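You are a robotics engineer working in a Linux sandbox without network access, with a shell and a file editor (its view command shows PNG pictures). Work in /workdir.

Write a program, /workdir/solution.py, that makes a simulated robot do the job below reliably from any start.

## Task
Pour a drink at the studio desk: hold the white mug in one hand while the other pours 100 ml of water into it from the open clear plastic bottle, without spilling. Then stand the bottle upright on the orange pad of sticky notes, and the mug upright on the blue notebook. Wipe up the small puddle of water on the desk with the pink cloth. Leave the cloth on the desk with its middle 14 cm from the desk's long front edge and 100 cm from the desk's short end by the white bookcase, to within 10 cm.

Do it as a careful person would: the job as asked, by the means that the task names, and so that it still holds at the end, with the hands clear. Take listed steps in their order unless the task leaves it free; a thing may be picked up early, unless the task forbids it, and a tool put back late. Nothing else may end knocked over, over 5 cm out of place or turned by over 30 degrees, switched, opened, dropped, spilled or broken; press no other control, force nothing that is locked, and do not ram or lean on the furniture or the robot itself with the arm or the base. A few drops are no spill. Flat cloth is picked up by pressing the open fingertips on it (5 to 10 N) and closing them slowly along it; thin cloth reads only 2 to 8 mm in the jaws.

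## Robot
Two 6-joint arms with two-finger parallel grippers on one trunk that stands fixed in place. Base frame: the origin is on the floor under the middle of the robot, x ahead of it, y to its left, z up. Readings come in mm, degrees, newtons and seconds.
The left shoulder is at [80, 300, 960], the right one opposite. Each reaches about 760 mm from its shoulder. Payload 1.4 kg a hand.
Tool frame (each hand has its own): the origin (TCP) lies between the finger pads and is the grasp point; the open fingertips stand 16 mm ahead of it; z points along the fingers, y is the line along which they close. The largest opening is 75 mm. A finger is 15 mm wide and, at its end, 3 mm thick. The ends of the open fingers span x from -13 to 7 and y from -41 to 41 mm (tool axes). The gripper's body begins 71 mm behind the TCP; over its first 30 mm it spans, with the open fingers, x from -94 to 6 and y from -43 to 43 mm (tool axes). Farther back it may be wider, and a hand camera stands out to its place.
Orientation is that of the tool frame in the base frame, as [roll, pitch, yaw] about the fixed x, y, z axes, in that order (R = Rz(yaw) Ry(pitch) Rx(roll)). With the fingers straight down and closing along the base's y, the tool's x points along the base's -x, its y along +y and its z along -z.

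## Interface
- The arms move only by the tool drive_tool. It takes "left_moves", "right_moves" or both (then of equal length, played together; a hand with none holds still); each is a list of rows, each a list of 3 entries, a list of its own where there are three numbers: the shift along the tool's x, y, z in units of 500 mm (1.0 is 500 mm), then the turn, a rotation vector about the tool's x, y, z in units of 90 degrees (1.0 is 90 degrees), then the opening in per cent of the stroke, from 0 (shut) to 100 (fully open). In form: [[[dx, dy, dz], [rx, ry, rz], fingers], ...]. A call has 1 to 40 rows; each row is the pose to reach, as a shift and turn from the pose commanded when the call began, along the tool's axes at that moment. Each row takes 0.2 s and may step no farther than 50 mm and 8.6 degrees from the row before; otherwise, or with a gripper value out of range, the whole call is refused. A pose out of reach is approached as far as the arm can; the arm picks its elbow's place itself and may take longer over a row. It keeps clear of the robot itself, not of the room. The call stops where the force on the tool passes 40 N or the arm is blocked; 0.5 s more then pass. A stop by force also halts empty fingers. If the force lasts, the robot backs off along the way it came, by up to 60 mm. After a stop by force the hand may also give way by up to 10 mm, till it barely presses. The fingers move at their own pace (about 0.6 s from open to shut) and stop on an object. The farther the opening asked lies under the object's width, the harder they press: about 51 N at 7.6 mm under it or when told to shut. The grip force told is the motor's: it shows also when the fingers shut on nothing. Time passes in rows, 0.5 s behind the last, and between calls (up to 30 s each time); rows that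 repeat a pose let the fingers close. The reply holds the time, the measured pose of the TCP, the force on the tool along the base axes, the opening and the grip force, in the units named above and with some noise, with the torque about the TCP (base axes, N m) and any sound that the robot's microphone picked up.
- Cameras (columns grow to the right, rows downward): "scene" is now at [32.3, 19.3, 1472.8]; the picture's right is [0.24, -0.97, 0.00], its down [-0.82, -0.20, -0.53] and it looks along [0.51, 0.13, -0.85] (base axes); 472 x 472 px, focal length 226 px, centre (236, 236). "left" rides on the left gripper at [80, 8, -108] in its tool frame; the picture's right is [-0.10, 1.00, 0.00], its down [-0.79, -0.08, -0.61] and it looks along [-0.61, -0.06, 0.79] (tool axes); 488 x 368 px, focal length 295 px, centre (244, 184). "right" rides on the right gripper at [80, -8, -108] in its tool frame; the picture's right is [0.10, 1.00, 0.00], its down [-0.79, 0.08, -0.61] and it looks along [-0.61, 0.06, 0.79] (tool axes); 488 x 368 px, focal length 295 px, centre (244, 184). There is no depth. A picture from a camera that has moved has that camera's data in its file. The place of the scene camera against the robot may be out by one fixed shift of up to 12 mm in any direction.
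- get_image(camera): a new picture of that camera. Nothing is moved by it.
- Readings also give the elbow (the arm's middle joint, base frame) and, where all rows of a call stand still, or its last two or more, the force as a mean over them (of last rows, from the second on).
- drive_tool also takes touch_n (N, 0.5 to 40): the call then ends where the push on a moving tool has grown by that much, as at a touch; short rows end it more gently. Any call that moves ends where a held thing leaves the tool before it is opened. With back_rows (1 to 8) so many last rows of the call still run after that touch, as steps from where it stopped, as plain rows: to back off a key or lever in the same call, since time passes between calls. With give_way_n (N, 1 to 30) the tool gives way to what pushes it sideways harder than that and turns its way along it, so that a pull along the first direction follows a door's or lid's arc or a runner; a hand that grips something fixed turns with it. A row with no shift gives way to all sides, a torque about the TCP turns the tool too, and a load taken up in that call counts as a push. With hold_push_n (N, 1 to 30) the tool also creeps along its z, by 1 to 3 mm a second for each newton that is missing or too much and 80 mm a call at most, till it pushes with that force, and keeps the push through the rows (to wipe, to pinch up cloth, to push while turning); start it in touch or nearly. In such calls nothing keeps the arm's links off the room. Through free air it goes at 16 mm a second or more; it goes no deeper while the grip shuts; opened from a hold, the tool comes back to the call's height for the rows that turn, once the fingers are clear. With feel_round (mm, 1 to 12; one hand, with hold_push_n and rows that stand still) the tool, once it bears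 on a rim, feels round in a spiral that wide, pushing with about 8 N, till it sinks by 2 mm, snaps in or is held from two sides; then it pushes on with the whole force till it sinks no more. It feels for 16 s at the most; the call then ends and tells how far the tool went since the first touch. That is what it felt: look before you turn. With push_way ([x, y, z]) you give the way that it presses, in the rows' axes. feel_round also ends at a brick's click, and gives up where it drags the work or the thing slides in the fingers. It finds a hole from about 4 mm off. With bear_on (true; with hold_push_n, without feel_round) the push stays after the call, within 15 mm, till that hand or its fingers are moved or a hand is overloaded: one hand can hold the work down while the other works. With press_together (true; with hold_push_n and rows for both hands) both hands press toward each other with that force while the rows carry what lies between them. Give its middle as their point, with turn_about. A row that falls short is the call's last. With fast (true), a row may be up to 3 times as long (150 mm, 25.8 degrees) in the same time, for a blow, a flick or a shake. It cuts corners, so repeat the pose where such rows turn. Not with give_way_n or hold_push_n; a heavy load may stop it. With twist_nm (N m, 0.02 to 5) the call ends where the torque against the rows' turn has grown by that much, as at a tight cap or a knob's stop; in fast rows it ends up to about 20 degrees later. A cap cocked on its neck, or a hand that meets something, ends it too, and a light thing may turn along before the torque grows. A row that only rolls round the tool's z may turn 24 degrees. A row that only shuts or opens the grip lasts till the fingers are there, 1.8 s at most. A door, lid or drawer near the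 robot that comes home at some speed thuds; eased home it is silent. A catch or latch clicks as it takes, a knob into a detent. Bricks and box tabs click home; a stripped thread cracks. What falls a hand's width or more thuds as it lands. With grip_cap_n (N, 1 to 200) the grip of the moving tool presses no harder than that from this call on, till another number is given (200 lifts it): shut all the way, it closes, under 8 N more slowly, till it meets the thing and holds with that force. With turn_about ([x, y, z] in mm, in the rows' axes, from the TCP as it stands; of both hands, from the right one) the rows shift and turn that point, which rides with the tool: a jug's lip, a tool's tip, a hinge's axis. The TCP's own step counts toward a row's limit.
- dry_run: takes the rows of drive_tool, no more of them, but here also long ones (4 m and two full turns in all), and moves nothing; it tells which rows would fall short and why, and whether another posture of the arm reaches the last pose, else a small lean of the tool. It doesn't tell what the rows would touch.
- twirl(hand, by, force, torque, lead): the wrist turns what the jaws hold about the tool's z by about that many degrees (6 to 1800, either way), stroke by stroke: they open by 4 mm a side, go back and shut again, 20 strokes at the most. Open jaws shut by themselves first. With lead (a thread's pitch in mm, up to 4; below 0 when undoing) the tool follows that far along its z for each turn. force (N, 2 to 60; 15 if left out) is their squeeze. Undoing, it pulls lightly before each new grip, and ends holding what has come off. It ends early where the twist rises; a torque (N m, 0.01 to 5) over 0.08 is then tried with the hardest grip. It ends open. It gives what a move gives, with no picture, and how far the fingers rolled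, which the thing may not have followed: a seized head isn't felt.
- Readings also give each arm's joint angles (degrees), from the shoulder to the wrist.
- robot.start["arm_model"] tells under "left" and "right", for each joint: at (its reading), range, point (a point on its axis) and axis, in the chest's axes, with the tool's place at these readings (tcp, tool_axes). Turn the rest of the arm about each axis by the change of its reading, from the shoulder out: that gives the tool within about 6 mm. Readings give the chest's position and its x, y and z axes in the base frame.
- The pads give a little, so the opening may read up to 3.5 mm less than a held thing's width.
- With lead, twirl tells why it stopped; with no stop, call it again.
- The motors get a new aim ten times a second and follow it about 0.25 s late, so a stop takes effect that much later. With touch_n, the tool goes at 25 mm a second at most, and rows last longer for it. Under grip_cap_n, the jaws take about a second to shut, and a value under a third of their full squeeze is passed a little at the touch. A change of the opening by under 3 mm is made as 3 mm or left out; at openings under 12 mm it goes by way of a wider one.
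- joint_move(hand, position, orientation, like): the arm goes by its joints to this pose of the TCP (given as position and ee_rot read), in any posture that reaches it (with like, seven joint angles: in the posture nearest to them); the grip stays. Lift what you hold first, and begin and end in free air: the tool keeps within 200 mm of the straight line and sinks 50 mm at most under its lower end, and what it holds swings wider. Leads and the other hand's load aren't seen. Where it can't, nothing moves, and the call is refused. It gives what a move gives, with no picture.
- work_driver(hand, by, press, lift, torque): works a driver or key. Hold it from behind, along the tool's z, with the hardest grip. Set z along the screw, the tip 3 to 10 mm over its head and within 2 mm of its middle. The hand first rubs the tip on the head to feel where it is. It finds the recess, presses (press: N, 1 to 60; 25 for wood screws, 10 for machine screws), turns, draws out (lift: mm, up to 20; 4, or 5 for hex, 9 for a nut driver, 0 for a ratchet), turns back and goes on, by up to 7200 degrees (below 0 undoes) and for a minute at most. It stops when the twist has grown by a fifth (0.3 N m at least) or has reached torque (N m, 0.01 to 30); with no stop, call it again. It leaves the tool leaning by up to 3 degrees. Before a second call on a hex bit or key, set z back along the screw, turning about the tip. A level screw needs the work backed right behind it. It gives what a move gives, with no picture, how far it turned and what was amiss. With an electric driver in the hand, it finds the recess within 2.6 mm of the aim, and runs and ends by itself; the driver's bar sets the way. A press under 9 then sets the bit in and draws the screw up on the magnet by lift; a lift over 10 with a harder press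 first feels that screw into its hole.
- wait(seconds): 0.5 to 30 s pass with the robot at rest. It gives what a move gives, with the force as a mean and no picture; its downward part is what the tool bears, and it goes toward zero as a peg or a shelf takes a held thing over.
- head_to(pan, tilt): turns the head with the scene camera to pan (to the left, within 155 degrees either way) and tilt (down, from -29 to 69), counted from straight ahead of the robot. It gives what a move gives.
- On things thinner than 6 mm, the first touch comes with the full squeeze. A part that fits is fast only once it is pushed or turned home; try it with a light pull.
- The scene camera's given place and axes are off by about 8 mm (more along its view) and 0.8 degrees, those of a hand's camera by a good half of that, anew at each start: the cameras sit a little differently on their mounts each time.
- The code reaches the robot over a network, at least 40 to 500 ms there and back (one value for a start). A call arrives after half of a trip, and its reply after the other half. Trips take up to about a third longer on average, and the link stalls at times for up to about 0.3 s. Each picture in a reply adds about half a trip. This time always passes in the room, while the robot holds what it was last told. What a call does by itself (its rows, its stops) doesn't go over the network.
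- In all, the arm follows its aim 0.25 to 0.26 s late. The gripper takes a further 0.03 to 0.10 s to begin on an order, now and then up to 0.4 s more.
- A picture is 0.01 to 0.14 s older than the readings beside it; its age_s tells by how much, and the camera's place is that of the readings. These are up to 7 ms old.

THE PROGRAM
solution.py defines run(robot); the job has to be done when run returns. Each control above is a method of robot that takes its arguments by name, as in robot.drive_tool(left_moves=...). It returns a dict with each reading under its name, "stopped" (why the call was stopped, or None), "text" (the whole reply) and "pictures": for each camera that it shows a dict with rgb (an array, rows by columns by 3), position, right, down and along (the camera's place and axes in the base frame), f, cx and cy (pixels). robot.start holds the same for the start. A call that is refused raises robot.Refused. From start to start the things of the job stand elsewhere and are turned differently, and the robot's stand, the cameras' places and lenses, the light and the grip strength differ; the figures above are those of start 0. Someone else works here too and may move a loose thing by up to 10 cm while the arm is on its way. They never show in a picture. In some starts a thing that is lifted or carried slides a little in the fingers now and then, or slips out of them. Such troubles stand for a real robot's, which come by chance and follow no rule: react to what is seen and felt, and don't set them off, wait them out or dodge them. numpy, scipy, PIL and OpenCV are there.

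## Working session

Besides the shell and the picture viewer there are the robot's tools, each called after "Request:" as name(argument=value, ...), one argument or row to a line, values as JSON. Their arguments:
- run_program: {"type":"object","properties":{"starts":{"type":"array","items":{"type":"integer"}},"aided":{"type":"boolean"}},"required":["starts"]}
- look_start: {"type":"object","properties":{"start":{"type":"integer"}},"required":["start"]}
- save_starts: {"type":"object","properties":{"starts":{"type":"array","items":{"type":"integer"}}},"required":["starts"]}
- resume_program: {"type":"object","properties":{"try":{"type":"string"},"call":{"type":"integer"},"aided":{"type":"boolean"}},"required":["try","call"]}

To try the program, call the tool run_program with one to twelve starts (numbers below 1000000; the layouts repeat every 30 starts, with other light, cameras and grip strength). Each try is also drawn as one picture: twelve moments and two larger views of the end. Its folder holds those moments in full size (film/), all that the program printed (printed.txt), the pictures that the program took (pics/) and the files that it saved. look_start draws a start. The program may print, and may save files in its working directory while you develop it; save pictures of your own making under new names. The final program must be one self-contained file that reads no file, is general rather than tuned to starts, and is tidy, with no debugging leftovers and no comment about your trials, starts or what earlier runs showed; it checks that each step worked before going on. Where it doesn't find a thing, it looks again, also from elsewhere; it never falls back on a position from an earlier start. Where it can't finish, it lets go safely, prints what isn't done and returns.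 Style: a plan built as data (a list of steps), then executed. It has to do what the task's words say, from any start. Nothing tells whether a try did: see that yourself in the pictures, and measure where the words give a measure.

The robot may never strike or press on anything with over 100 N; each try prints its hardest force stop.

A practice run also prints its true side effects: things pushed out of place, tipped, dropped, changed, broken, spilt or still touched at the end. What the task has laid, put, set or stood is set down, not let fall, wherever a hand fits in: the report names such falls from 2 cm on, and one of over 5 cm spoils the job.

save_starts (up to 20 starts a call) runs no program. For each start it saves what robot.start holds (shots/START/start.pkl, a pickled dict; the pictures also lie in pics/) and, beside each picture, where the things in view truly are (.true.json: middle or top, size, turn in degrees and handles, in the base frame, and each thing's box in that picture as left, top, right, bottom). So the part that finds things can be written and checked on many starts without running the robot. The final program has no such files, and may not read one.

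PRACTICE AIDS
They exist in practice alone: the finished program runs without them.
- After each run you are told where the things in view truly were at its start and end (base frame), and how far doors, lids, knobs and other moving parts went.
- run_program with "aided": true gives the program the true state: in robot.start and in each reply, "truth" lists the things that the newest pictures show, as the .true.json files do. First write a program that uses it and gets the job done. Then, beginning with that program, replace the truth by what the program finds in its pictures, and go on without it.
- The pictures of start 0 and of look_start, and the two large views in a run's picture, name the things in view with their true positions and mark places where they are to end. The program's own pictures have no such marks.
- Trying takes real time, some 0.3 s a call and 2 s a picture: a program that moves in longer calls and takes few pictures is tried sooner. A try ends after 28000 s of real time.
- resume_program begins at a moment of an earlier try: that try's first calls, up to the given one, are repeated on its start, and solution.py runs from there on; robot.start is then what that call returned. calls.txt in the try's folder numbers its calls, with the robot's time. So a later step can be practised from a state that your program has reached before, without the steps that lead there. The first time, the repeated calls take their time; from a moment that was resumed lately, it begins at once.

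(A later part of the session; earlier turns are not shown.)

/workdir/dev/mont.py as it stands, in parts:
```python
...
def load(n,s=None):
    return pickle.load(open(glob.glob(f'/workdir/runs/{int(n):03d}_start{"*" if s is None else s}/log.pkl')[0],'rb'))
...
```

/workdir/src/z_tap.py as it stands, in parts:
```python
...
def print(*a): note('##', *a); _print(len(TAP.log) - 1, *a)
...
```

```bash
cd /workdir; sed -n 1,330p src/d_job.py
```

```text
# ---------------------------------------------------------------- the job

DRINK_ML = 100.0
CLOTH_GOAL = (-1000.0, 140.0, 0.0)
ML_PER_MM = np.pi * MUG_INNER ** 2 / 1000
RIM_GRIP = np.array([6.0, 37.0, 9.0])
BOTTLE_GRIP_HEIGHT, BOTTLE_GRIP_DEPTH, BOTTLE_GRIP_PITCH, BOTTLE_GRIP_N = 108.0, 4.0, 10.0, 30.0
GRIP_WIDTHS = {"mug": (3.0, 16.0), "bottle": (50.0, 68.0), "cloth": (1.5, 40.0)}
WEIGHTS = {"mug": 3.0, "bottle": 3.3}
CARRY_Z = DESK_Z + 36
HEAD_VIEWS = [(0, 45), (-15, 48), (15, 50), (0, 55)]
TRIES = 6


class Job:
    def __init__(self, robot):
        self.link = Link(robot)
        self.left, self.right, self.head = Hand(self.link, "left"), Hand(self.link, "right"), Head()
        self.hand_for = {"mug": self.left, "bottle": self.right, "cloth": self.left}
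        self.survey = Survey({"left": self.left.arm, "right": self.right.arm, "scene": self.head})
        self.head_views = cycle(HEAD_VIEWS)
        self.axes, self.held = {}, {}
        self.handle = np.zeros(len(HANDLE_WAYS))
        self.overview = self.desk = self.puddle = None
        self.way_back = []
        self.ml = 0.0

    # ------------------------------------------------------------ where things are

    def pose_of(self, name):
        if name in self.held:
            return self.hand_for[name].tool @ self.held[name]
        return pose(np.eye(3), self.survey.place(name))

    def beyond(self, name, place):
        """How far a place lies outside the edge of the pad or the notebook."""
        outside = np.abs((place - self.survey.place(name)) @ self.axes[name])[:2] - np.array(THINGS[name].size[:2]) / 2
        return length(np.maximum(outside, 0)) + min(outside.max(), 0)

    def footing(self, place):
        """The height of what lies under a place."""
        under = [THINGS[name].origin for name in ("pad", "notebook") if name in self.axes and self.beyond(name, place) < 0]
        return DESK_Z + max(under, default=0.0)

    def clearance(self, points, names):
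        """How near some points come to the mug or the bottle."""
        gaps = []
        for name in names:
            body = placed(self.pose_of(name), BODIES[name])
            middle = body.mean(0)
            aside = np.linalg.norm((points - middle)[:, :2], axis=1) - np.linalg.norm((body - middle)[:, :2], axis=1).max()
            gaps.append(np.maximum(aside, points[:, 2] - body[:, 2].max()).min())
        return min(gaps)

    def doubt(self, camera):
        if camera == "scene":
            return Doubt(2, 1)
        known = sum(seen.camera == camera for seen in self.survey.sightings)
        return Doubt(12, 4) if known == 0 else Doubt(6, 3) if known < 3 else Doubt(4, 2)

    def scene(self):
        return self.head.view_of(self.link.picture("scene")).without(self.left.bodies() + self.right.bodies())

    def sight(self, view, name, reach):
        """Look for a standing mug or bottle, and take it into the survey."""
        thing, near = THINGS[name], self.survey.place(name)
        fit = thing.find(view, at(near, self.footing(near) + thing.origin), reach, self.doubt(view.camera))
        keep("sight", name=name, fit=tuple(fit), T=pose(view.R, view.p), camera=view.camera)
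        if fit.score < thing.least:
            note("no", name, view.camera, fit.score)
            return False
        spot = self.survey.spot_of.get(name)
        level = self.footing(fit.centre) + thing.origin
        self.survey.add(name, view, fit.centre, fit.axes[:, 2], level, 30.0 if view.camera == "scene" else thing.lean)
        if name == "mug":
            self.handle = handle_evidence(view, fit.centre) + self.handle * (self.survey.spot_of[name] == spot)
        note(name, view.camera, fit.score, fit.centre - self.survey.place(name), self.survey.place(name)[:2], "NEW" * (self.survey.spot_of[name] != spot))
        return True

    def sight_flat(self, view, name, reach):
        """Look for the pad or the notebook. A view that shows only part of it just tells whether it has been moved."""
        thing, near = THINGS[name], at(self.survey.place(name), DESK_Z + THINGS[name].origin)
        view = view.without(placed(self.pose_of(other), body) for other, body in BODIES.items())
        fit = thing.find(view, near, reach, self.doubt(view.camera))
        keep("sight", name=name, fit=tuple(fit), T=pose(view.R, view.p), camera=view.camera)
        note(name, view.camera, fit.score, fit.centre - near)
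        if fit.score < thing.least:
            return False
        if fit.score > thing.least + 0.35 and not self.held:
            self.survey.add(name, view, fit.centre, UP, near[2], thing.lean)
        elif name not in self.axes or (fit.score > thing.least + 0.15 and length(fit.centre - near) > 18):
            self.survey.expect(name, at(fit.centre, near[2]))
        else:
            return True
        self.axes[name] = fit.axes
        return True

    def park(self, hand):
        way = 25 if hand is self.left else -35
        hand.swing(pose(pointing(way), hand.arm.foot + 300 * toward(way) + 1000 * UP))

    def lookout(self, name, aside=0.0):
        """A pose high over the desk from which the camera of the hand that takes a thing sees it."""
        foot, place = self.hand_for[name].arm.foot, at(self.survey.place(name), 0)
        way = bearing(place - foot)
        back, pitch = (170, 60) if name == "bottle" else (90, 75)
        return pose(pointing(way + aside, pitch), at(place - max(back, length(place - foot) - 430) * toward(way + aside), 1010))

    def locate(self, name):
        """Find the mug or the bottle with its hand's camera; failing that, by way of the scene camera."""
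        hand = self.hand_for[name]
        for aside in (0, 20, -20):
            hand.swing(self.lookout(name, aside))
            view = hand.look()
            if self.sight(view, name, 130):
                return view
            self.park(hand)
            self.sight(self.scene(), name, 400)
        raise Trouble(f"the {name} was not found")

    def look_round(self):
        self.park(self.left)
        self.park(self.right)
        pan, tilt = next(self.head_views)
        self.link.call("head_to", pan=pan, tilt=tilt)
        self.overview = self.link.picture("scene")
        if find_desk(self.head.view_of(self.overview))[1] < 0.35:
            raise Trouble("the edges of the desk were not found")
        for name, sight in (("mug", self.sight), ("bottle", self.sight), ("pad", self.sight_flat), ("notebook", self.sight_flat)):
            if not sight(self.head.view_of(self.overview), name, 450):
                raise Trouble(f"the {name} was not found")

    def learn_hand(self, name, others):
        """Find a hand's fingers against its camera, and its arm's errors from a few looks at things."""
        hand = self.hand_for[name]
        pictures = [self.link.picture(hand.name)]
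        for aside in (-25, 25, 0):
            hand.swing(self.lookout(name, aside))
            pictures.append(self.link.picture(hand.name))
        shift, score = fit_fingers([View(picture, camera_pose(picture), hand.name, None) for picture in pictures], hand.given_mount)
        if score < 0.25:
            raise Trouble(f"the {hand.name} fingers were not made out")
        hand.mount = shifted(hand.given_mount, -shift)
        found = 0
        for picture in pictures[1:]:
            found += self.sight(hand.view_of(picture), name, 130)
            for other in others:
                (self.sight if other in BODIES else self.sight_flat)(hand.view_of(picture), other, 35)
        note("LEARN", hand.name, shift, score, hand.arm.error)
        if found < 2:
            self.locate(name)
            raise Trouble(f"the {name} was seen too seldom")

    def learn_hands(self):
        self.learn_hand("bottle", ("mug", "pad"))
        self.park(self.right)
        self.learn_hand("mug", ("bottle",))
        self.desk = find_desk(self.head.view_of(self.overview))[0]

    # ------------------------------------------------------------ holding mug and bottle

    def holding(self, name, foot, heading):
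        """The tool's pose that holds the mug or the bottle upright with its foot at a place."""
        return pose(turn(heading * UP), foot + THINGS[name].origin * UP) @ np.linalg.inv(self.held[name])

    def heading_of(self, name):
        return bearing(self.pose_of(name)[:3, 0])

    def gripped(self, name):
        low, high = GRIP_WIDTHS[name]
        return low < self.hand_for[name].width < high

    def check_grip(self, name, view=None):
        """Make sure that a thing is in the hand, and see how it sits there now; a given view may show only part of it."""
        hand = self.hand_for[name]
        if not self.gripped(name):
            raise Trouble(f"the {name} is not in the hand")
        gain, view = (0.08, view) if view else (0.0, hand.look())
        tool = hand.arm.tool(view.reading)
        T = tool @ self.held[name]
        fit = THINGS[name].refine(view, T[:3, 3], T[:3, 2], 4, 3)
        if fit.score < 0.45:
            fit = best_of([fit, THINGS[name].close_by(view, T[:3, 3], T[:3, 2], 8, 22)])
        keep("sight", name=name, fit=tuple(fit), T=pose(view.R, view.p), camera=hand.name)
        seen = pose(upright(fit.axes[:, 2]).T @ upright(T[:3, 2]) @ T[:3, :3], fit.centre)
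        note("held", name, fit.score, (np.linalg.inv(tool) @ seen)[:3, 3], apart(T, seen)[1], hand.width, off(name, T))
        if name == "mug" and fit.score > max(0.4, THINGS[name].score(view, T[:3, 3], T[:3, 2]) + gain):
            self.held[name] = np.linalg.inv(tool) @ seen

    def bear(self, name):
        poured = self.ml / 100 * (1 if name == "mug" else -1)
        self.hand_for[name].bear(WEIGHTS[name] + poured, placed(self.held[name], (50 - THINGS[name].origin) * UP))

    def lift(self, name):
        """Take the weight of a thing that has just been gripped, and raise it."""
        hand, foot = self.hand_for[name], self.survey.place(name) - THINGS[name].origin * UP
        self.check_grip(name)
        self.bear(name)
        hand.way_out = []
        raised = shifted(hand.tool, max(CARRY_Z - foot[2], 20) * UP)
        inward = next((back for back in range(0, 30, 5) if hand.arm.can_reach(shifted(raised, back * normed(at(hand.arm.foot - foot, 0))))), 30)
        hand.settle(shifted(raised, inward * normed(at(hand.arm.foot - foot, 0))), within=4, speed=70)
        self.check_grip(name)

    def carry(self, name, place, heading, z=CARRY_Z):
        self.hand_for[name].settle(self.holding(name, at(place, z), heading), within=4, speed=130)
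        self.check_grip(name)

    def stand(self, name, place):
        """Lower a thing that hangs over a place, let the place take its weight, and leave it."""
        hand, heading = self.hand_for[name], self.heading_of(name)
        foot = at(place, self.footing(place))
        hand.settle(self.holding(name, foot + 10 * UP, heading), speed=60)
        down = self.holding(name, foot - UP, heading)
        hand.move(down, speed=25, touching=True)
        hand.bear(0.0)
        hand.move(down, speed=25, touching=True)
        note("down", name, hand.tool[:3, 3] - down[:3, 3], self.link.reply[hand.name + "_ft_force"])
        self.release(name)

    def release(self, name):
        hand, T = self.hand_for[name], self.pose_of(name)
        self.survey.expect(name, at(T[:3, 3], self.footing(T[:3, 3]) + (THINGS[name].origin if name in THINGS else 0)))
        del self.held[name]
        hand.bear(0.0)
        hand.fingers(*np.linspace(hand.width + 5, STROKE, 5), STROKE, STROKE)
        if name == "bottle":
            hand.way_out = [shifted(hand.tool, -70 * toward(bearing(T[:3, 0]))), self.bottle_pose(25, 130, 40)]
        else:
            hand.way_out = [backed(hand.tool, 50), hand.downward(at(backed(hand.tool, 50)[:3, 3], 960), bearing(T[:3, 0]))]
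        hand.back_out()

    def make_room(self, name):
        """Carry the mug or the bottle, if it is held, to hang over the place where it is to end."""
        if name == "mug" and name in self.held:
            self.carry(name, self.survey.place("notebook"), self.mug_heading(), CARRY_Z + 4)
        elif name in self.held:
            place = self.survey.place("pad")
            self.carry(name, place, bearing(place - self.right.arm.foot))

    # ------------------------------------------------------------ taking the mug

    def rim_pose(self, wall, pitch):
        return pose(pointing(wall - 90, pitch), self.survey.place("mug") + pointing(wall - 90) @ RIM_GRIP)

    def rim_grasp(self):
        """The steepest pinch on the mug's rim that is within reach and clear of its handle and the bottle."""
        arm, handle = self.left.arm, HANDLE_WAYS[np.argmax(self.handle)]
        walls = bearing(self.survey.place("mug") - arm.foot) + np.array(sorted(range(30, 200, 10), key=lambda side: abs(side - 145)))
        for pitch in range(90, 30, -5):
            for wall in walls[np.abs(wrapped(walls - handle)) >= 50]:
                grasp = self.rim_pose(wall, pitch)
                if self.clearance(placed(grasp, HAND_HULL), ["bottle"]) > 15 and arm.can_reach(shifted(grasp, 15 * UP)):
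                    return wall, pitch
        raise Trouble("the mug is out of reach")

    def pinch_mug(self):
        hand = self.left
        self.locate("mug")
        wall, pitch = self.rim_grasp()
        note("GRASP", wall, pitch, HANDLE_WAYS[np.argmax(self.handle)])
        hand.way_out = [hand.downward(at(backed(self.rim_pose(wall, pitch), 60)[:3, 3], 985), wall - 90)]
        hand.swing(hand.way_out[0])
        for back in (60, 45, 45):
            rim = self.survey.place("mug")
            hand.settle(backed(self.rim_pose(wall, pitch), back))
            if not self.sight(hand.look(), "mug", 130) or length(self.survey.place("mug") - rim) > 20:
                raise Trouble("the mug is no longer where it was")
            if back < 60 and length(self.survey.place("mug") - rim) < 3:
                break
        grasp = self.rim_pose(wall, pitch)
        hand.way_out.insert(0, backed(grasp, 45))
        hand.move(grasp, speed=70)
        rim, view = self.survey.place("mug"), hand.look()
        fit = THINGS["mug"].refine(view, rim, UP, 5, 2)
        note("at", hand.tool[:3, 3] - grasp[:3, 3], fit.score, fit.centre - rim)
        if fit.score < 0.4 or length(fit.centre - rim) > 12:
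            raise Trouble("the mug's rim is not between the fingers")
        hand.fingers(60, 45, 30, 22, 15, 0, 0, 0)
        self.held["mug"] = np.linalg.inv(hand.tool) @ pose(turn((wall - 90) * UP), fit.centre)
        self.handle = np.roll(self.handle, -round((wall - 90) / 5))
        self.lift("mug")
        return pitch

    def free_spot(self):
        """A place on the bare desk where the left hand reaches the mug from straight above."""
        def room(place):
            return min(self.beyond("notebook", place), self.beyond("pad", place), self.clearance(place[None], ["bottle"]) - 30,
                       110 - abs(placed(np.linalg.inv(self.desk), place)[1] - 130), 70) - 0.01 * length(place - self.pose_of("mug")[:3, 3])

        foot = at(self.left.arm.foot, DESK_Z)
        return max((foot + radius * toward(way) for radius in range(430, 511, 20) for way in range(-60, 10, 2)), key=room)

    def take_mug(self):
        """The camera sees into the mug only from straight above, so a far mug is first brought nearer."""
        self.make_room("bottle")
        if self.pinch_mug() < 80:
            spot = self.free_spot()
            self.carry("mug", spot, self.heading_of("mug"))
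            self.stand("mug", spot)
            self.pinch_mug()

    def mug_heading(self):
        """The heading over the notebook that turns the mug's handle away from where the cloth is used and left."""
        place = self.survey.place("notebook")
        away = bearing(-self.desk[:3, 0] - self.desk[:3, 1]) - HANDLE_WAYS[np.argmax(self.handle)]
        headings = bearing(place - self.left.arm.foot) + np.arange(-60, 76, 15)
        return min(headings, key=lambda heading: max(abs(wrapped(heading - away)), 70) + 0.1 * abs(heading - 30))

    # ------------------------------------------------------------ taking the bottle

    def bottle_pose(self, pitch, back=0.0, up=0.0):
        place = self.survey.place("bottle")
        heading = bearing(place - self.right.arm.foot)
        R = pointing(heading, pitch)
        return pose(R, place + (BOTTLE_GRIP_HEIGHT + up) * UP + BOTTLE_GRIP_DEPTH * R[:, 2] - back * toward(heading))

    def take_bottle(self):
        hand = self.right
        self.make_room("mug")
        self.sight_flat(self.locate("bottle"), "pad", 130)
        for stage in ((25, 130, 40), (BOTTLE_GRIP_PITCH, 100), (BOTTLE_GRIP_PITCH, 62), (BOTTLE_GRIP_PITCH, 62)):
            place = self.survey.place("bottle")
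            hand.way_out.insert(0, self.bottle_pose(*stage))
            hand.settle(hand.way_out[0], within=4 if stage[1] > 70 else 2)
            if not self.sight(hand.look(), "bottle", 130) or length(self.survey.place("bottle") - place) > 20:
                raise Trouble("the bottle is no longer where it was")
            if stage[1] < 70 and length(self.survey.place("bottle") - place) < 1.5:
```

```bash
cd /workdir; sed -n 330,640p src/d_job.py; cat src/z_tap.py; cat dev/u.py; cat dev/rep.py; cat dev/sf.py; cat dev/nk.py
```

```text
            if stage[1] < 70 and length(self.survey.place("bottle") - place) < 1.5:
                break
        place, grasp = self.survey.place("bottle"), self.bottle_pose(BOTTLE_GRIP_PITCH)
        hand.move(grasp, speed=60)
        view = hand.look()
        fit = THINGS["bottle"].refine(view, place, UP, 5, 2)
        keep("sight", name="bottle", fit=tuple(fit), T=pose(view.R, view.p), camera=hand.name)
        note("at", hand.tool[:3, 3] - grasp[:3, 3], fit.score, fit.centre - place, off("bottle", pose(np.eye(3), place)))
        if fit.score < 0.35:
            raise Trouble("the bottle is not between the fingers")
        hand.fingers(*[0] * 8, grip_cap_n=BOTTLE_GRIP_N)
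        self.held["bottle"] = np.linalg.inv(hand.tool) @ pose(turn(bearing(place - hand.arm.foot) * UP), place)
        self.held["bottle"][1, 3] = 0.0
        self.lift("bottle")

    # ------------------------------------------------------------ pouring

    def tipped(self, lip, heading, tilt):
        """The right tool's pose that tips the bottle to the left of a heading, with its lip at a place."""
        spin = 18 * min(1, tilt / 70)
        R = turn(heading * UP) @ turn([-tilt, 0, 0]) @ turn([0, 0, spin])
        return pose(R, lip - R @ (BOTTLE_H * UP + 12 * toward(90 - spin))) @ np.linalg.inv(self.held["bottle"])

    def measure(self, view):
        """The water in the held mug, in ml; none shows where its edge is not seen."""
        level, clearness = water_level(view, self.left.arm.tool(view.reading) @ self.held["mug"])
        note("level", level, clearness)
        return (level - MUG_FLOOR) * ML_PER_MM if clearness > 0.35 else 0.0

    def neck_miss(self, view, known):
        """How far the left camera sees the bottle's neck from where the right arm has it; None if it is not seen."""
        T = self.pose_of("bottle")
        ring = placed(T, np.mean(RING) * UP)
        fit = NECK.refine(view, ring + known, T[:3, 2], 4, 2)
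        if fit.score < NECK.least + 0.15:
            fit = best_of([fit, NECK.close_by(view, ring + known, T[:3, 2], 2, 22)])
        keep("neck", fit=tuple(fit), T=pose(view.R, view.p), mug=self.pose_of("mug"))
        note("neck", fit.score, fit.centre - ring, lean_of(T[:3, 2]))
        if fit.score < NECK.least:
            return None
        change, sight = fit.centre - ring - known, normed(ring - view.p)
        change -= (0.5 if fit.score > NECK.least + 0.25 else 1.0) * (change @ sight) * sight
        return known + change * (1.0 if length(change) > 4 else 0.4)

    def pour(self):
        front = placed(self.desk, np.column_stack([np.arange(-1300, -700, 5.0), np.full(120, 140), np.zeros(120)]))
        spot = min(front, key=lambda place: abs(length(at(place, 0) - self.left.arm.foot) - 440))
        heading = bearing(spot - self.right.arm.foot) - 8
        side, rim = toward(heading + 90), at(spot, CARRY_Z + MUG_H)
        self.carry("bottle", spot - 200 * side, heading)
        self.carry("mug", spot, heading - 15)
        tipping = [self.tipped(rim - np.interp(tilt, (0, 65), (188, 70)) * side + np.interp(tilt, (0, 30, 65), (118, 100, 45)) * UP, heading, tilt)
                   for tilt in np.linspace(0, 65, 14)]
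        self.way_back = tipping[::-1]
        self.right.settle(*tipping, within=4, speed=130)
        miss = np.zeros(3)

        def aim(short, tilt):
            above = np.interp(tilt, (66, 72, 85), (36, 31, 26))
            return self.tipped(self.pose_of("mug")[:3, 3] - short * side + above * UP - miss, heading, tilt)

        def look():
            return self.left.look().without([placed(self.right.tool, HAND_BODY)])

        for short, tilt in ((32, 68), (20, 70), (14, 72)):
            self.right.settle(aim(short, tilt), speed=60)
            seen = self.neck_miss(look(), miss)
            miss = miss if seen is None else seen
        if seen is None:
            raise Trouble("the bottle's neck is not seen over the mug")
        self.way_back.insert(0, aim(14, 72))
        while True:
            view = look()
            self.check_grip("mug", view.without([placed(self.pose_of("bottle"), BODIES["bottle"]) + miss]))
            ml = max(self.measure(view), self.ml - 3)
            rise, self.ml = ml - self.ml, ml
            note("POUR", tilt, self.ml, self.link.reply["clock"])
            if self.ml + rise / 2 > DRINK_ML - 2:
                break
            miss = self.neck_miss(view, miss)
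            if miss is None or tilt > 104 or not self.gripped("bottle"):
                raise Trouble("the bottle does not pour as it should")
            tilt += np.clip((DRINK_ML - self.ml - 2 * rise) / 40, 0.2 * (rise < 2), 2 if tilt < 76 else 1)
            self.right.move(aim(13, tilt), speed=40)
            self.link.call("wait", seconds=0.6)
        self.right.move(self.way_back.pop(0), speed=120)
        self.right.move(self.way_back[0], speed=100)
        self.sight_flat(self.scene(), "pad", 130)
        self.tip_back()
        self.check_grip("mug")
        self.ml = self.measure(self.left.look())
        note("POURED", self.ml)
        if self.ml < DRINK_ML - 8:
            raise Trouble(f"the mug holds only {self.ml:.0f} ml")

    def tip_back(self):
        poses, self.way_back = self.way_back, []
        if poses:
            self.right.move(*poses, speed=130)

    # ------------------------------------------------------------ standing them in their places

    def stand_on(self, name, support, margin):
        hand = self.hand_for[name]
        for _ in range(3):
            place = self.survey.place(support)
            self.make_room(name)
            self.sight_flat(self.scene() if name == "bottle" else hand.look(), support, 130)
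            if length(self.survey.place(support) - place) < 5:
                break
        self.stand(name, self.survey.place(support))
        self.sight_flat(self.locate(name), support, 130)
        note("STOOD", name, self.beyond(support, self.survey.place(name)))
        if self.beyond(support, self.survey.place(name)) > -margin:
            raise Trouble(f"the {name} does not stand well on the {support}")

    def stand_bottle(self):
        self.make_room("mug")
        self.stand_on("bottle", "pad", 18)
        self.park(self.right)

    def stand_mug(self):
        self.stand_on("mug", "notebook", MUG_R)

    # ------------------------------------------------------------ the cloth

    def find_puddle(self):
        foot, views = self.left.arm.foot, []
        places = grid(at(foot + 380 * toward(15), DESK_Z), 300, 7.0)
        evidence = []
        for way, heading in ((12, -50), (32, -10), (0, 10), (45, -40), (-15, -20)):
            self.left.swing(pose(pointing(heading), foot + 340 * toward(way) + 1000 * UP))
            evidence.append(puddle_evidence(self.left.look(), places))
            if len(evidence) >= 3:
                best = np.sort(evidence, 0)[-3:].mean(0)
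                near = np.linalg.norm(places - places[np.argmax(best)], axis=1)
                note("PUDDLE", places[np.argmax(best)], best.max(), best[near > 70].max())
                if best.max() > 0.4:
                    self.puddle = places[(near < 30) & (best > 0.8 * best.max())].mean(0)
                    return
        raise Trouble("the puddle was not found")

    def sight_cloth(self, view):
        patch = cloth_patch(view)
        note("cloth", view.camera, len(patch) * 16, patch.mean(0) if len(patch) else None)
        if len(patch) > 300:
            self.survey.expect("cloth", patch.mean(0))
        return len(patch) > 300

    def locate_cloth(self):
        hand = self.left
        if "cloth" in self.survey.expected:
            hand.swing(self.lookout("cloth"))
            if self.sight_cloth(hand.look()):
                return
        for way in (35, 0, -35, 70):
            hand.swing(pose(pointing(way), hand.arm.foot + 330 * toward(way) + 1000 * UP))
            if self.sight_cloth(hand.look()):
                return
        raise Trouble("the cloth was not found")

    def take_cloth(self):
        hand = self.left
        self.locate_cloth()
        for height, short in ((150, 60), (45, 0), (45, 0)):
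            middle = self.survey.place("cloth")
            heading = bearing(middle - hand.arm.foot)
            spot = at(middle - np.clip(length(at(middle, 0) - hand.arm.foot) - 520, 0, 40) * toward(heading), self.footing(middle))
            hand.way_out = [hand.downward(at(spot - 60 * toward(heading), 960), heading)]
            hand.move(hand.downward(spot - short * toward(heading) + height * UP, heading))
            if not self.sight_cloth(hand.look()) or length(self.survey.place("cloth") - middle) > 35:
                raise Trouble("the cloth is no longer where it was")
            if not short:
                break
            middle = self.survey.place("cloth")
        down = hand.downward(spot + 3 * UP, heading)
        hand.way_out.insert(0, shifted(down, 50 * UP))
        hand.move(down, speed=60, touching=True)
        hand.bear(-6.5, TIPS)
        hand.move(down, speed=60, touching=True)
        hand.fingers(*np.linspace(70, 0, 15), 0, 0, 0)
        note("pinch", hand.width, placed(hand.tool, TIPS) - spot, self.link.reply["left_ft_force"])
        hand.bear(0.0)
        self.held["cloth"] = np.linalg.inv(hand.tool) @ pose(turn(heading * UP), middle)
        hand.way_out = []
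        hand.move(shifted(down, 50 * UP), hand.downward(spot + 120 * UP, heading), speed=80, touching=True)
        self.check_cloth()

    def check_cloth(self):
        if not self.gripped("cloth"):
            raise Trouble("the cloth is not in the hand")

    def clear_heading(self, place):
        """The heading of the left hand that keeps it best off the mug and the bottle while it is down at a place."""
        def room(heading):
            points = placed(pose(pointing(heading), place + TIPS), HAND_HULL)
            return min(self.clearance(points, BODIES), 110) - 0.1 * abs(heading - straight)

        straight = bearing(place - self.left.arm.foot)
        return max(straight + np.arange(-90, 91, 10), key=room)

    def wipe(self):
        hand, heading = self.left, self.clear_heading(self.puddle)
        down = hand.downward(self.puddle + 7 * UP, heading)
        over = hand.downward(self.puddle + 120 * UP, heading)
        hand.move(over, speed=150)
        self.check_cloth()
        hand.move(down, speed=100, touching=True)
        hand.bear(-4.0, TIPS)
        hand.move(*[shifted(down, min(33, angle / 10, (1380 - angle) / 10) * toward(angle)) for angle in range(0, 1381, 30)], speed=80, touching=True)
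        note("wiped", hand.width, placed(hand.tool, TIPS) - self.puddle, self.link.reply["left_ft_force"])
        hand.bear(0.0)
        hand.move(over, speed=100, touching=True)
        self.check_cloth()
        heading = bearing(self.puddle - hand.arm.foot)
        hand.move(hand.downward(self.puddle + 130 * toward(heading + 90) - 30 * toward(heading) + 190 * UP, heading), speed=150)
        view = hand.look()
        left_over = puddle_evidence(view, grid(self.puddle, 25, 5.0)).max()
        note("LEFT", left_over)
        if left_over > 0.4:
            raise Trouble("the puddle is still there")

    def lay_cloth(self):
        hand, goal = self.left, placed(self.desk, CLOTH_GOAL)

        def room(place):
            return min(self.beyond("notebook", place), self.clearance(place[None], BODIES), 115) - 0.6 * length(place - goal)

        middle = max(grid(goal, 40, 10.0), key=room)
        heading = self.clear_heading(middle)
        spot = middle - at(pointing(heading) @ self.held["cloth"][:3, 3], 0)
        hand.move(hand.downward(self.puddle + 200 * UP, heading), hand.downward(spot + 200 * UP, heading), speed=150)
        self.check_cloth()
        hand.move(hand.downward(spot + 70 * UP, heading), hand.downward(spot + 10 * UP, heading), speed=100, touching=True)
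        self.release("cloth")
        self.locate_cloth()
        note("LAID", self.survey.place("cloth") - goal, goal, middle - goal)
        if length(self.survey.place("cloth") - goal) > 70:
            raise Trouble("the cloth lies too far from its place")
        self.park(hand)

    # ------------------------------------------------------------ carrying out steps

    def recover(self):
        """After a trouble: bottle upright, lost things given up, and empty hands open and away from things."""
        with suppress(Trouble):
            self.tip_back()
        for name in [name for name in self.held if not self.gripped(name)]:
            with suppress(Trouble):
                self.release(name)
        for hand in (self.left, self.right):
            if not any(self.hand_for[name] is hand for name in self.held):
                with suppress(Trouble):
                    hand.bear(0.0)
                    hand.back_out()

    def carry_out(self, step):
        take = {"mug": self.take_mug, "bottle": self.take_bottle, "cloth": self.take_cloth}
        for _ in range(TRIES):
            try:
                for name in step.holds:
                    if name not in self.held:
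                        take[name]()
                step.act(self)
                return True
            except Trouble as trouble:
                print(f"{step.what}: {trouble}")
                self.recover()
        return False

    def let_go(self):
        """Put what is still held back where it was taken."""
        for name in list(self.held):
            hand, place = self.hand_for[name], self.survey.place(name)
            with suppress(Trouble):
                if name == "cloth":
                    hand.move(*[hand.downward(at(place, DESK_Z + z), self.heading_of(name)) for z in (200, 10)], touching=True)
                    self.release(name)
                else:
                    self.carry(name, place, self.heading_of(name))
                    self.stand(name, place)
                self.park(hand)


Step = namedtuple("Step", "what holds act")

PLAN = [
    Step("look over the desk", (), Job.look_round),
    Step("check the arms against their cameras", (), Job.learn_hands),
    Step("pour 100 ml into the mug", ("mug", "bottle"), Job.pour),
    Step("stand the bottle on the pad", ("bottle",), Job.stand_bottle),
    Step("stand the mug on the notebook", ("mug",), Job.stand_mug),
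    Step("find the puddle", (), Job.find_puddle),
    Step("wipe up the puddle", ("cloth",), Job.wipe),
    Step("leave the cloth in its place", ("cloth",), Job.lay_cloth),
]


def run(robot):
    job = Job(robot)
    for number, step in enumerate(PLAN):
        if not job.carry_out(step):
            job.let_go()
            print("Not done: " + "; ".join(later.what for later in PLAN[number:]))
            return
    print(f"Done; the mug holds about {job.ml:.0f} ml.")


# ---- dev only
import pickle, time, traceback
np.set_printoptions(precision=1, suppress=True, linewidth=200)
class Tap:
    def __init__(s, robot):
        s.rb = robot; s.start = robot.start; s.Refused = robot.Refused; s.log = [('start', None, robot.start)]; s.notes = []; s.lines = []
    def __getattr__(s, name):
        def f(**kw):
            r = getattr(s.rb, name)(**kw); s.log.append((name, kw, r))
            if r.get('stopped') or r.get('sounds'): note('!!', name, r.get('stopped'), r.get('sounds'))
            return r
        return f
TAP = None
def note(*a):
    if TAP: TAP.lines.append(' '.join(str(round(float(x), 2) if isinstance(x, (float, np.floating)) else x) for x in (len(TAP.log) - 1, *a)))
def keep(tag, **kw):
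    if TAP: TAP.notes.append((len(TAP.log) - 1, tag, pickle.loads(pickle.dumps(kw))))
def off(name, T):
    for t in TAP.log[-1][2].get('truth') or []:
        if t['name'] == {'bottle': 'water bottle'}.get(name, name):
            c = placed(T, (0, 0, 106.5 if name == 'bottle' else -47.5))
            return f"T{np.array(t['centre']) - (19 * toward(t['yaw']) if name == 'mug' else 0) - c} {t.get('tilt', 0)}/{lean_of(T[:3, 2]):.0f}"
    return ''
_run, _print = run, print
def print(*a): note('##', *a); _print(len(TAP.log) - 1, *a)
def run(robot):
    global TAP
    TAP = Tap(robot)
    try: _run(TAP)
    except Exception: _print(traceback.format_exc()[-900:])
    finally:
        pickle.dump(TAP.log, open('log.pkl', 'wb')); pickle.dump(TAP.notes, open('notes.pkl', 'wb')); open('notes.txt', 'w').write('\n'.join(TAP.lines) + '\n')
import sys,json,time,pickle,glob; sys.path.insert(0,'/workdir/dev')
from mont import load,mont,lab,rect
for _f in sorted(glob.glob('/workdir/src/[a-y]_*.py')): exec(compile(open(_f).read(),_f,'exec'))
np.set_printoptions(precision=1, suppress=True, linewidth=200)
def truth(L,i):
    T={}
    for _,_,r in L[:i+1]:
        for t in r.get('truth') or []: T[t['name']]=t
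    return T
def shot(s):
    T={}
    for c in ['left','right','scene']:
        for t in json.load(open(f'/workdir/shots/{s}/pics/000_{c}.true.json'))['things']: T[t['name']]=t
    return pickle.load(open(f'/workdir/shots/{s}/start.pkl','rb')),T
def raw(p,c='scene'): return View(p,camera_pose(p),c,camera_pose(p))
def mug_axis(t): return at(t['centre'], 0) - 19 * toward(t['yaw'])
def dots(im,v,P,k,col=(0,0,255),r=16):
    for u in np.clip(v.project(np.asarray(P,float)),-1e4,1e4): cv2.circle(im,tuple(np.round(((u+.5)*k-.5)*16).astype(int)),r,col,-1,cv2.LINE_AA,4)
def show(im,v,shape,R,c,k,col=(0,0,255)):
    for P,*_ in shape.parts: dots(im,v,P@R.T+c,k,col)
def show_fit(im,v,name,fit,k):
    th=THINGS[name]; show(im,v,th.shape if hasattr(th,'shape') else th.outline(seen_from(v,fit.centre,fit.axes[:,2])),fit.axes,fit.centre,k)
def big(v,k): return cv2.resize(v.rgb[:,:,::-1],None,fx=k,fy=k,interpolation=cv2.INTER_CUBIC)
def crop(im,u,k,w,h):
    M=np.float32([[1,0,w/2-u[0]*k],[0,1,h/2-u[1]*k]]); return cv2.warpAffine(im,np.round(M),(w,h))
# compact report of runs: python3 dev/rep.py RUN
import sys,glob,re
for d in sorted(glob.glob(f'/workdir/runs/{int(sys.argv[1]):03d}_start*'),key=lambda d:int(d.split('start')[1])):
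    try: T=open(d+'/notes.txt').read().splitlines()
    except Exception: print(d,'no notes'); continue
    g=lambda k:[l for l in T if len(l.split())>1 and l.split()[1]==k]
    print('==',d.split('start')[1],'| grasp',[' '.join(l.split()[2:4]) for l in g('GRASP')],'| stood',[l.split()[-1] for l in g('STOOD')],'| pud',[' '.join(l.split()[-2:]) for l in g('PUDDLE')],[l.split()[-1] for l in g('LEFT')],'| laid',[l.split('[')[1].split(']')[0] for l in g('LAID')])
    P=[l.split() for l in g('POUR')]
    print('  pour',' '.join(f'{float(p[2]):.0f}:{float(p[3]):.0f}' for p in P if float(p[3])>0),'->',[l.split()[-1] for l in g('POURED')],'neck min',min([float(l.split()[2]) for l in g('neck')[2:]]+[9]),'mug min',min([float(l.split()[3]) for l in g('held') if 'mug' in l]+[9]),'bottle min',min([float(l.split()[3]) for l in g('held') if 'bottle' in l]+[9]))
    for l in g('!!')+g('##')[:-1]: print('  ',l[:170])
exec(open('/workdir/dev/u.py').read())
ims=[]
for arg in sys.argv[1:]:
  rn,sel=arg.split(':'); run=rn.split('.'); L=load(*run); N=pickle.load(open(glob.glob(f'/workdir/runs/{int(run[0]):03d}_start{run[1] if len(run)>1 else "*"}/notes.pkl')[0],'rb'))
  for i in eval(sel):
    c=list(L[i][2]['pictures'])[0]; im=None; t=''
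    for j,tag,d in N:
      if tag=='sight' and i==j and d['camera']==c:
        v=View(L[i][2]['pictures'][c],d['T'],c,None); im=np.clip(big(v,1.5)*1.2,0,255).astype(np.uint8) if im is None else im; f=Fit(*d['fit']); show_fit(im,v,d['name'],f,1.5); t+=f" {d['name']} {f.score:.2f}"
    ims.append(lab(im if im is not None else big(raw(L[i][2]['pictures'][c]),1.5),f"{rn} {i}{t}"))
mont(ims,4,'/workdir/v/m.png',400)
exec(open('/workdir/dev/u.py').read())
ims=[]
for arg in sys.argv[1:]:
  rn,sel=arg.split(':'); run=rn.split('.'); L=load(*run); N=pickle.load(open(glob.glob(f'/workdir/runs/{int(run[0]):03d}_start{run[1] if len(run)>1 else "*"}/notes.pkl')[0],'rb'))
  K=[n for n in N if n[1]=='neck']
  for i,tag,d in [K[k] for k in eval(sel)]:
        v=View(L[i][2]['pictures']['left'],d['T'],'left',None); im=np.clip(big(v,2)*1.5,0,255).astype(np.uint8); f=Fit(*d['fit']); show(im,v,neck_outline(seen_from(v,f.centre,f.axes[:,2])),f.axes,f.centre,2)
        M=d['mug']; show(im,v,mug_outline(seen_from(v,M[:3,3],M[:3,2])),facing(M[:3,3],M[:3,2],v.p),M[:3,3],2,(0,255,0))
        ims.append(lab(im[200:736,:600],f"{rn} {i} {f.score:.2f}"))
mont(ims,4,'/workdir/v/m.png',400)
```

```bash
cd /workdir; ls runs; for s in 5 20; do echo == $s; grep -E "held bottle|neck|##|!!| at " runs/013_start$s/notes.txt | cut -c1-190 | head -42; done
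```

```text
003_start0
004_start1
004_start11
004_start20
004_start23
004_start5
004_start7
005_start20
005_start5
005_start7
006_start0
007_start0
008_start0
009_start0
010_start0
011_start0
012_start0
013_start11
013_start20
013_start5
013_start7
== 5
29 at [ 1.7 -1.  -0.5] 0.82 [-0.9 -1.1 -1.2]
47 at [1.  1.1 2.7] 0.47 [-3.4 -0.8 -2.4] T[-0.1 -6.2 -0.5] 0/0
49 held bottle 0.41 [107.5   1.9  15.3] 2.44 58.6 T[ 1.  -4.1  0.3] 1/0
50 !! drive_tool stopped in row 11 (right hand): the held thing left the tool; the commanded pose is now the measured one None
50 ## pour 100 ml into the mug: the right arm stopped: stopped in row 11 (right hand): the held thing left the tool; the commanded pose is now the measured one
66 at [ 1.  -1.1  1.2] 0.44 [-6.5 -3.6 -4.3] T[ 0.1 -5.5 -0.5] 0/0
68 held bottle 0.4 [107.4   4.5  15. ] 3.07 58.3 T[ 0.6 -3.7  0.9] 0/0
71 held bottle 0.41 [107.3   4.4  15.3] 3.16 58.3 T[-0.9 -4.8 -1.6] 1/0
73 held bottle 0.38 [104.5   2.   23.5] 1.1 58.3 T[-0.5 -5.6 -1.8] 0/0
79 neck 0.34 [13.8  9.4  1.4] 67.83
81 neck 0.3 [4.7 9.7 0.4] 70.01
83 neck 0.3 [22.4  4.8 -7.4] 72.22
83 ## pour 100 ml into the mug: the bottle's neck is not seen over the mug
86 held bottle 0.4 [102.    3.7  27.7] 3.02 58.3 T[-0.6 -5.7 -1.8] 0/0
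91 neck 0.31 [-5.3 14.2 12.5] 67.82
93 neck 0.3 [10.6  9.1 -0.4] 70.04
96 neck 0.34 [-7.8 -4.6  6.6] 71.93
96 ## pour 100 ml into the mug: the bottle's neck is not seen over the mug
99 held bottle 0.38 [102.    3.6  27.9] 3.02 58.3 T[-0.3 -6.5 -1.2] 0/0
105 neck 0.55 [-3.5 -4.7  4.3] 67.99
107 neck 0.3 [17.2  4.4 21.7] 70.15
109 neck 0.3 [ 3.8  7.9 13.1] 72.14
109 ## pour 100 ml into the mug: the bottle's neck is not seen over the mug
112 held bottle 0.45 [100.2   2.2  43.4] 4.99 58.0 T[-3.  -6.4 -3.6] 3/0
118 neck 0.36 [12.2  6.2  2.4] 67.83
120 neck 0.31 [27.4 -1.4  2.4] 70.01
123 neck 0.34 [14.1  6.1 25. ] 71.99
123 ## pour 100 ml into the mug: the bottle's neck is not seen over the mug
126 held bottle 0.49 [105.8   2.2  42.5] 6.38 57.1 T[ -5.7 -10.9  -5.5] 7/0
132 neck 0.26 [10.2 -5.1 11.2] 68.26
134 neck 0.34 [15.  12.5 22.3] 70.15
136 neck 0.35 [-5.6 -7.6  4.8] 72.18
136 ## pour 100 ml into the mug: the bottle's neck is not seen over the mug
148 held bottle 0.45 [109.6   1.4  39.9] 6.27 56.8 T[ -9.1 -10.   -6.6] 9/1
155 ## Not done: pour 100 ml into the mug; stand the bottle on the pad; stand the mug on the notebook; find the puddle; wipe up the puddle; leave the cloth in its place
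== 20
30 at [ 1.5 -2.1  4.3] 0.87 [-1.4 -0.9 -2.9]
49 at [ 1.  -1.4  2.4] 0.6 [-4.6 -3.9  1.3] T[-7.4 -0.2 -0.5] 0/0
51 held bottle 0.53 [105.    0.2  15. ] 2.11 59.5 T[-7.   0.7  0.7] 0/0
53 held bottle 0.55 [104.9   0.4  15.6] 3.41 58.5 T[-9.   0.9 -1.4] 1/0
55 held bottle 0.55 [110.9   0.4   9.8] 2.43 57.7 T[-10.8  -7.6  -1.9] 2/0
61 neck 0.25 [-2.9 17.8 -8.1] 67.73
63 neck 0.3 [ 16.6   0.2 -12.4] 70.28
65 neck 0.29 [14.6 18.5 19.9] 71.78
65 ## pour 100 ml into the mug: the bottle's neck is not seen over the mug
68 held bottle 0.57 [110.    0.5  11.5] 3.1 57.7 T[-11.6  -6.8  -1.8] 3/0
74 neck 0.26 [  4.5  13.5 -11.3] 68.21
77 neck 0.31 [ 24.6  -1.2 -15.6] 70.2
79 neck 0.29 [  8.4  10.2 -14.1] 72.03
79 ## pour 100 ml into the mug: the bottle's neck is not seen over the mug
82 held bottle 0.56 [110.6   0.4  10.5] 2.73 57.7 T[-11.7  -4.7  -1.1] 2/0
88 neck 0.29 [ 3.1 14.6 -8.3] 68.11
90 neck 0.34 [ 9.2  3.9 -7.5] 70.39
92 neck 0.29 [12.9 14.9 20.8] 71.91
92 ## pour 100 ml into the mug: the bottle's neck is not seen over the mug
95 held bottle 0.55 [109.9   0.9  11.7] 3.34 57.7 T[-12.6  -5.   -1.5] 2/0
101 neck 0.28 [  3.5  14.3 -12.1] 67.91
103 neck 0.34 [ 9.9  3.9 -7.2] 70.11
105 neck 0.31 [18.1 17.  19.3] 71.83
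105 ## pour 100 ml into the mug: the bottle's neck is not seen over the mug
108 held bottle 0.57 [110.1   0.8  11.4] 3.19 57.7 T[-10.5  -7.6  -0.4] 3/0
114 neck 0.26 [18.8  9.4  9.8] 67.96
117 neck 0.28 [ 7.1 20.8 21.3] 70.02
119 neck 0.3 [ 7.4  5.6 -1.6] 71.98
119 ## pour 100 ml into the mug: the bottle's neck is not seen over the mug
122 held bottle 0.57 [110.5   0.5  10.7] 2.67 57.7 T[-11.9  -4.5  -1.6] 3/0
128 neck 0.26 [ 2.  17.4 -9.4] 67.76
132 neck 0.32 [ 4.3  5.9 -6.2] 69.93
134 neck 0.3 [-4.5  9.   3.2] 71.82
134 ## pour 100 ml into the mug: the bottle's neck is not seen over the mug
150 held bottle 0.59 [110.4   0.7  11. ] 2.83 57.7 T[-10.1  -4.   -3.5] 3/0
157 ## Not done: pour 100 ml into the mug; stand the bottle on the pad; stand the mug on the notebook; find the puddle; wipe up the puddle; leave the cloth in its place
```

```bash
cd /workdir; python3 dev/sf.py "13.5:[47,71,86,126]" "13.20:[49,51,53,55]"; python3 - <<'E'
exec(open('/workdir/dev/u.py').read())
L=load('13','5')
for i in (47,126): print([t for t in L[i][2]['truth'] if 'bottle' in t['name']])
E
```

```text
[{'name': 'water bottle', 'centre': [581.0, -140.0, 856.0], 'size': [64.0, 64.0, 213.0], 'yaw': -21.0, 'tilt': 0, 'foot_top_z': [750.0, 963.0]}]
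[{'name': 'water bottle', 'centre': [546.0, -106.0, 886.0], 'size': [64.0, 64.0, 213.0], 'yaw': -13.0, 'tilt': 7, 'foot_top_z': [774.0, 997.0]}]
```

View /workdir/v/m.png

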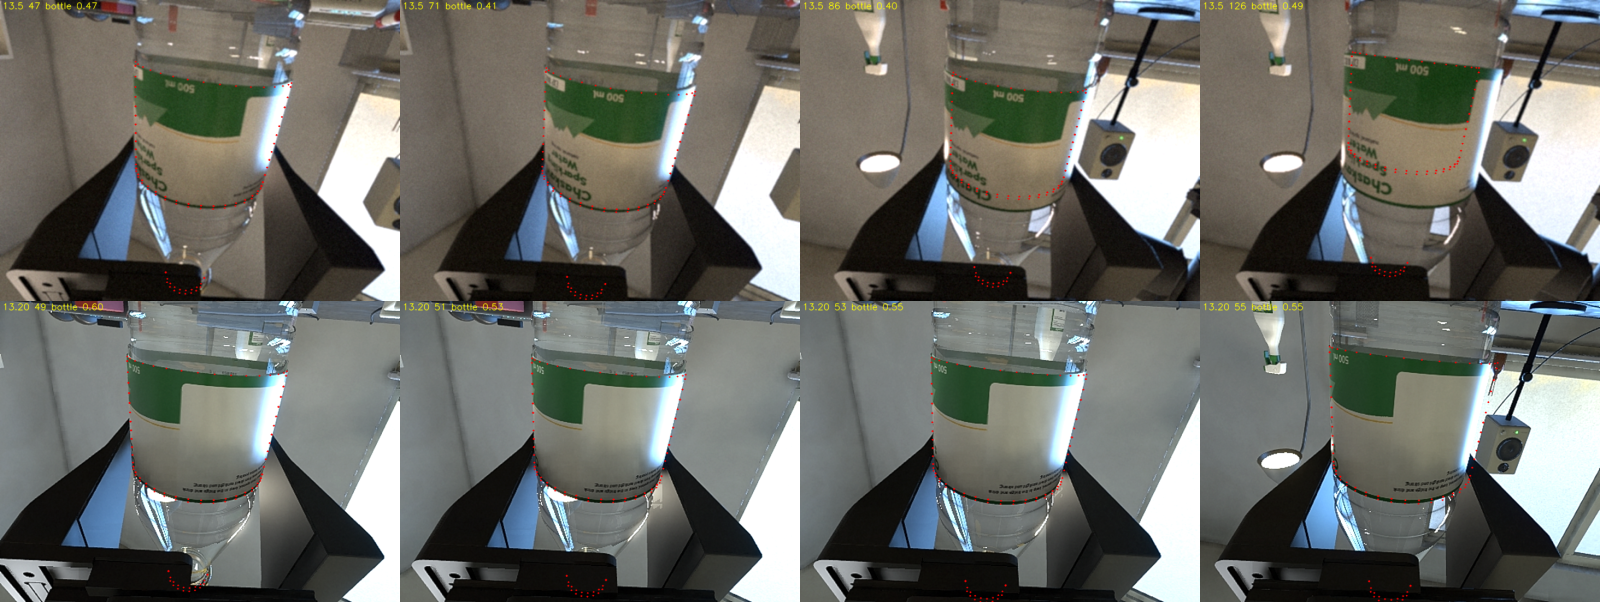

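```bash
cd /workdir; python3 dev/nk.py "13.5:[0,1,2,11]" "13.20:[0,1,2]" "13.7:[2]"
```

```text
(no output)
```

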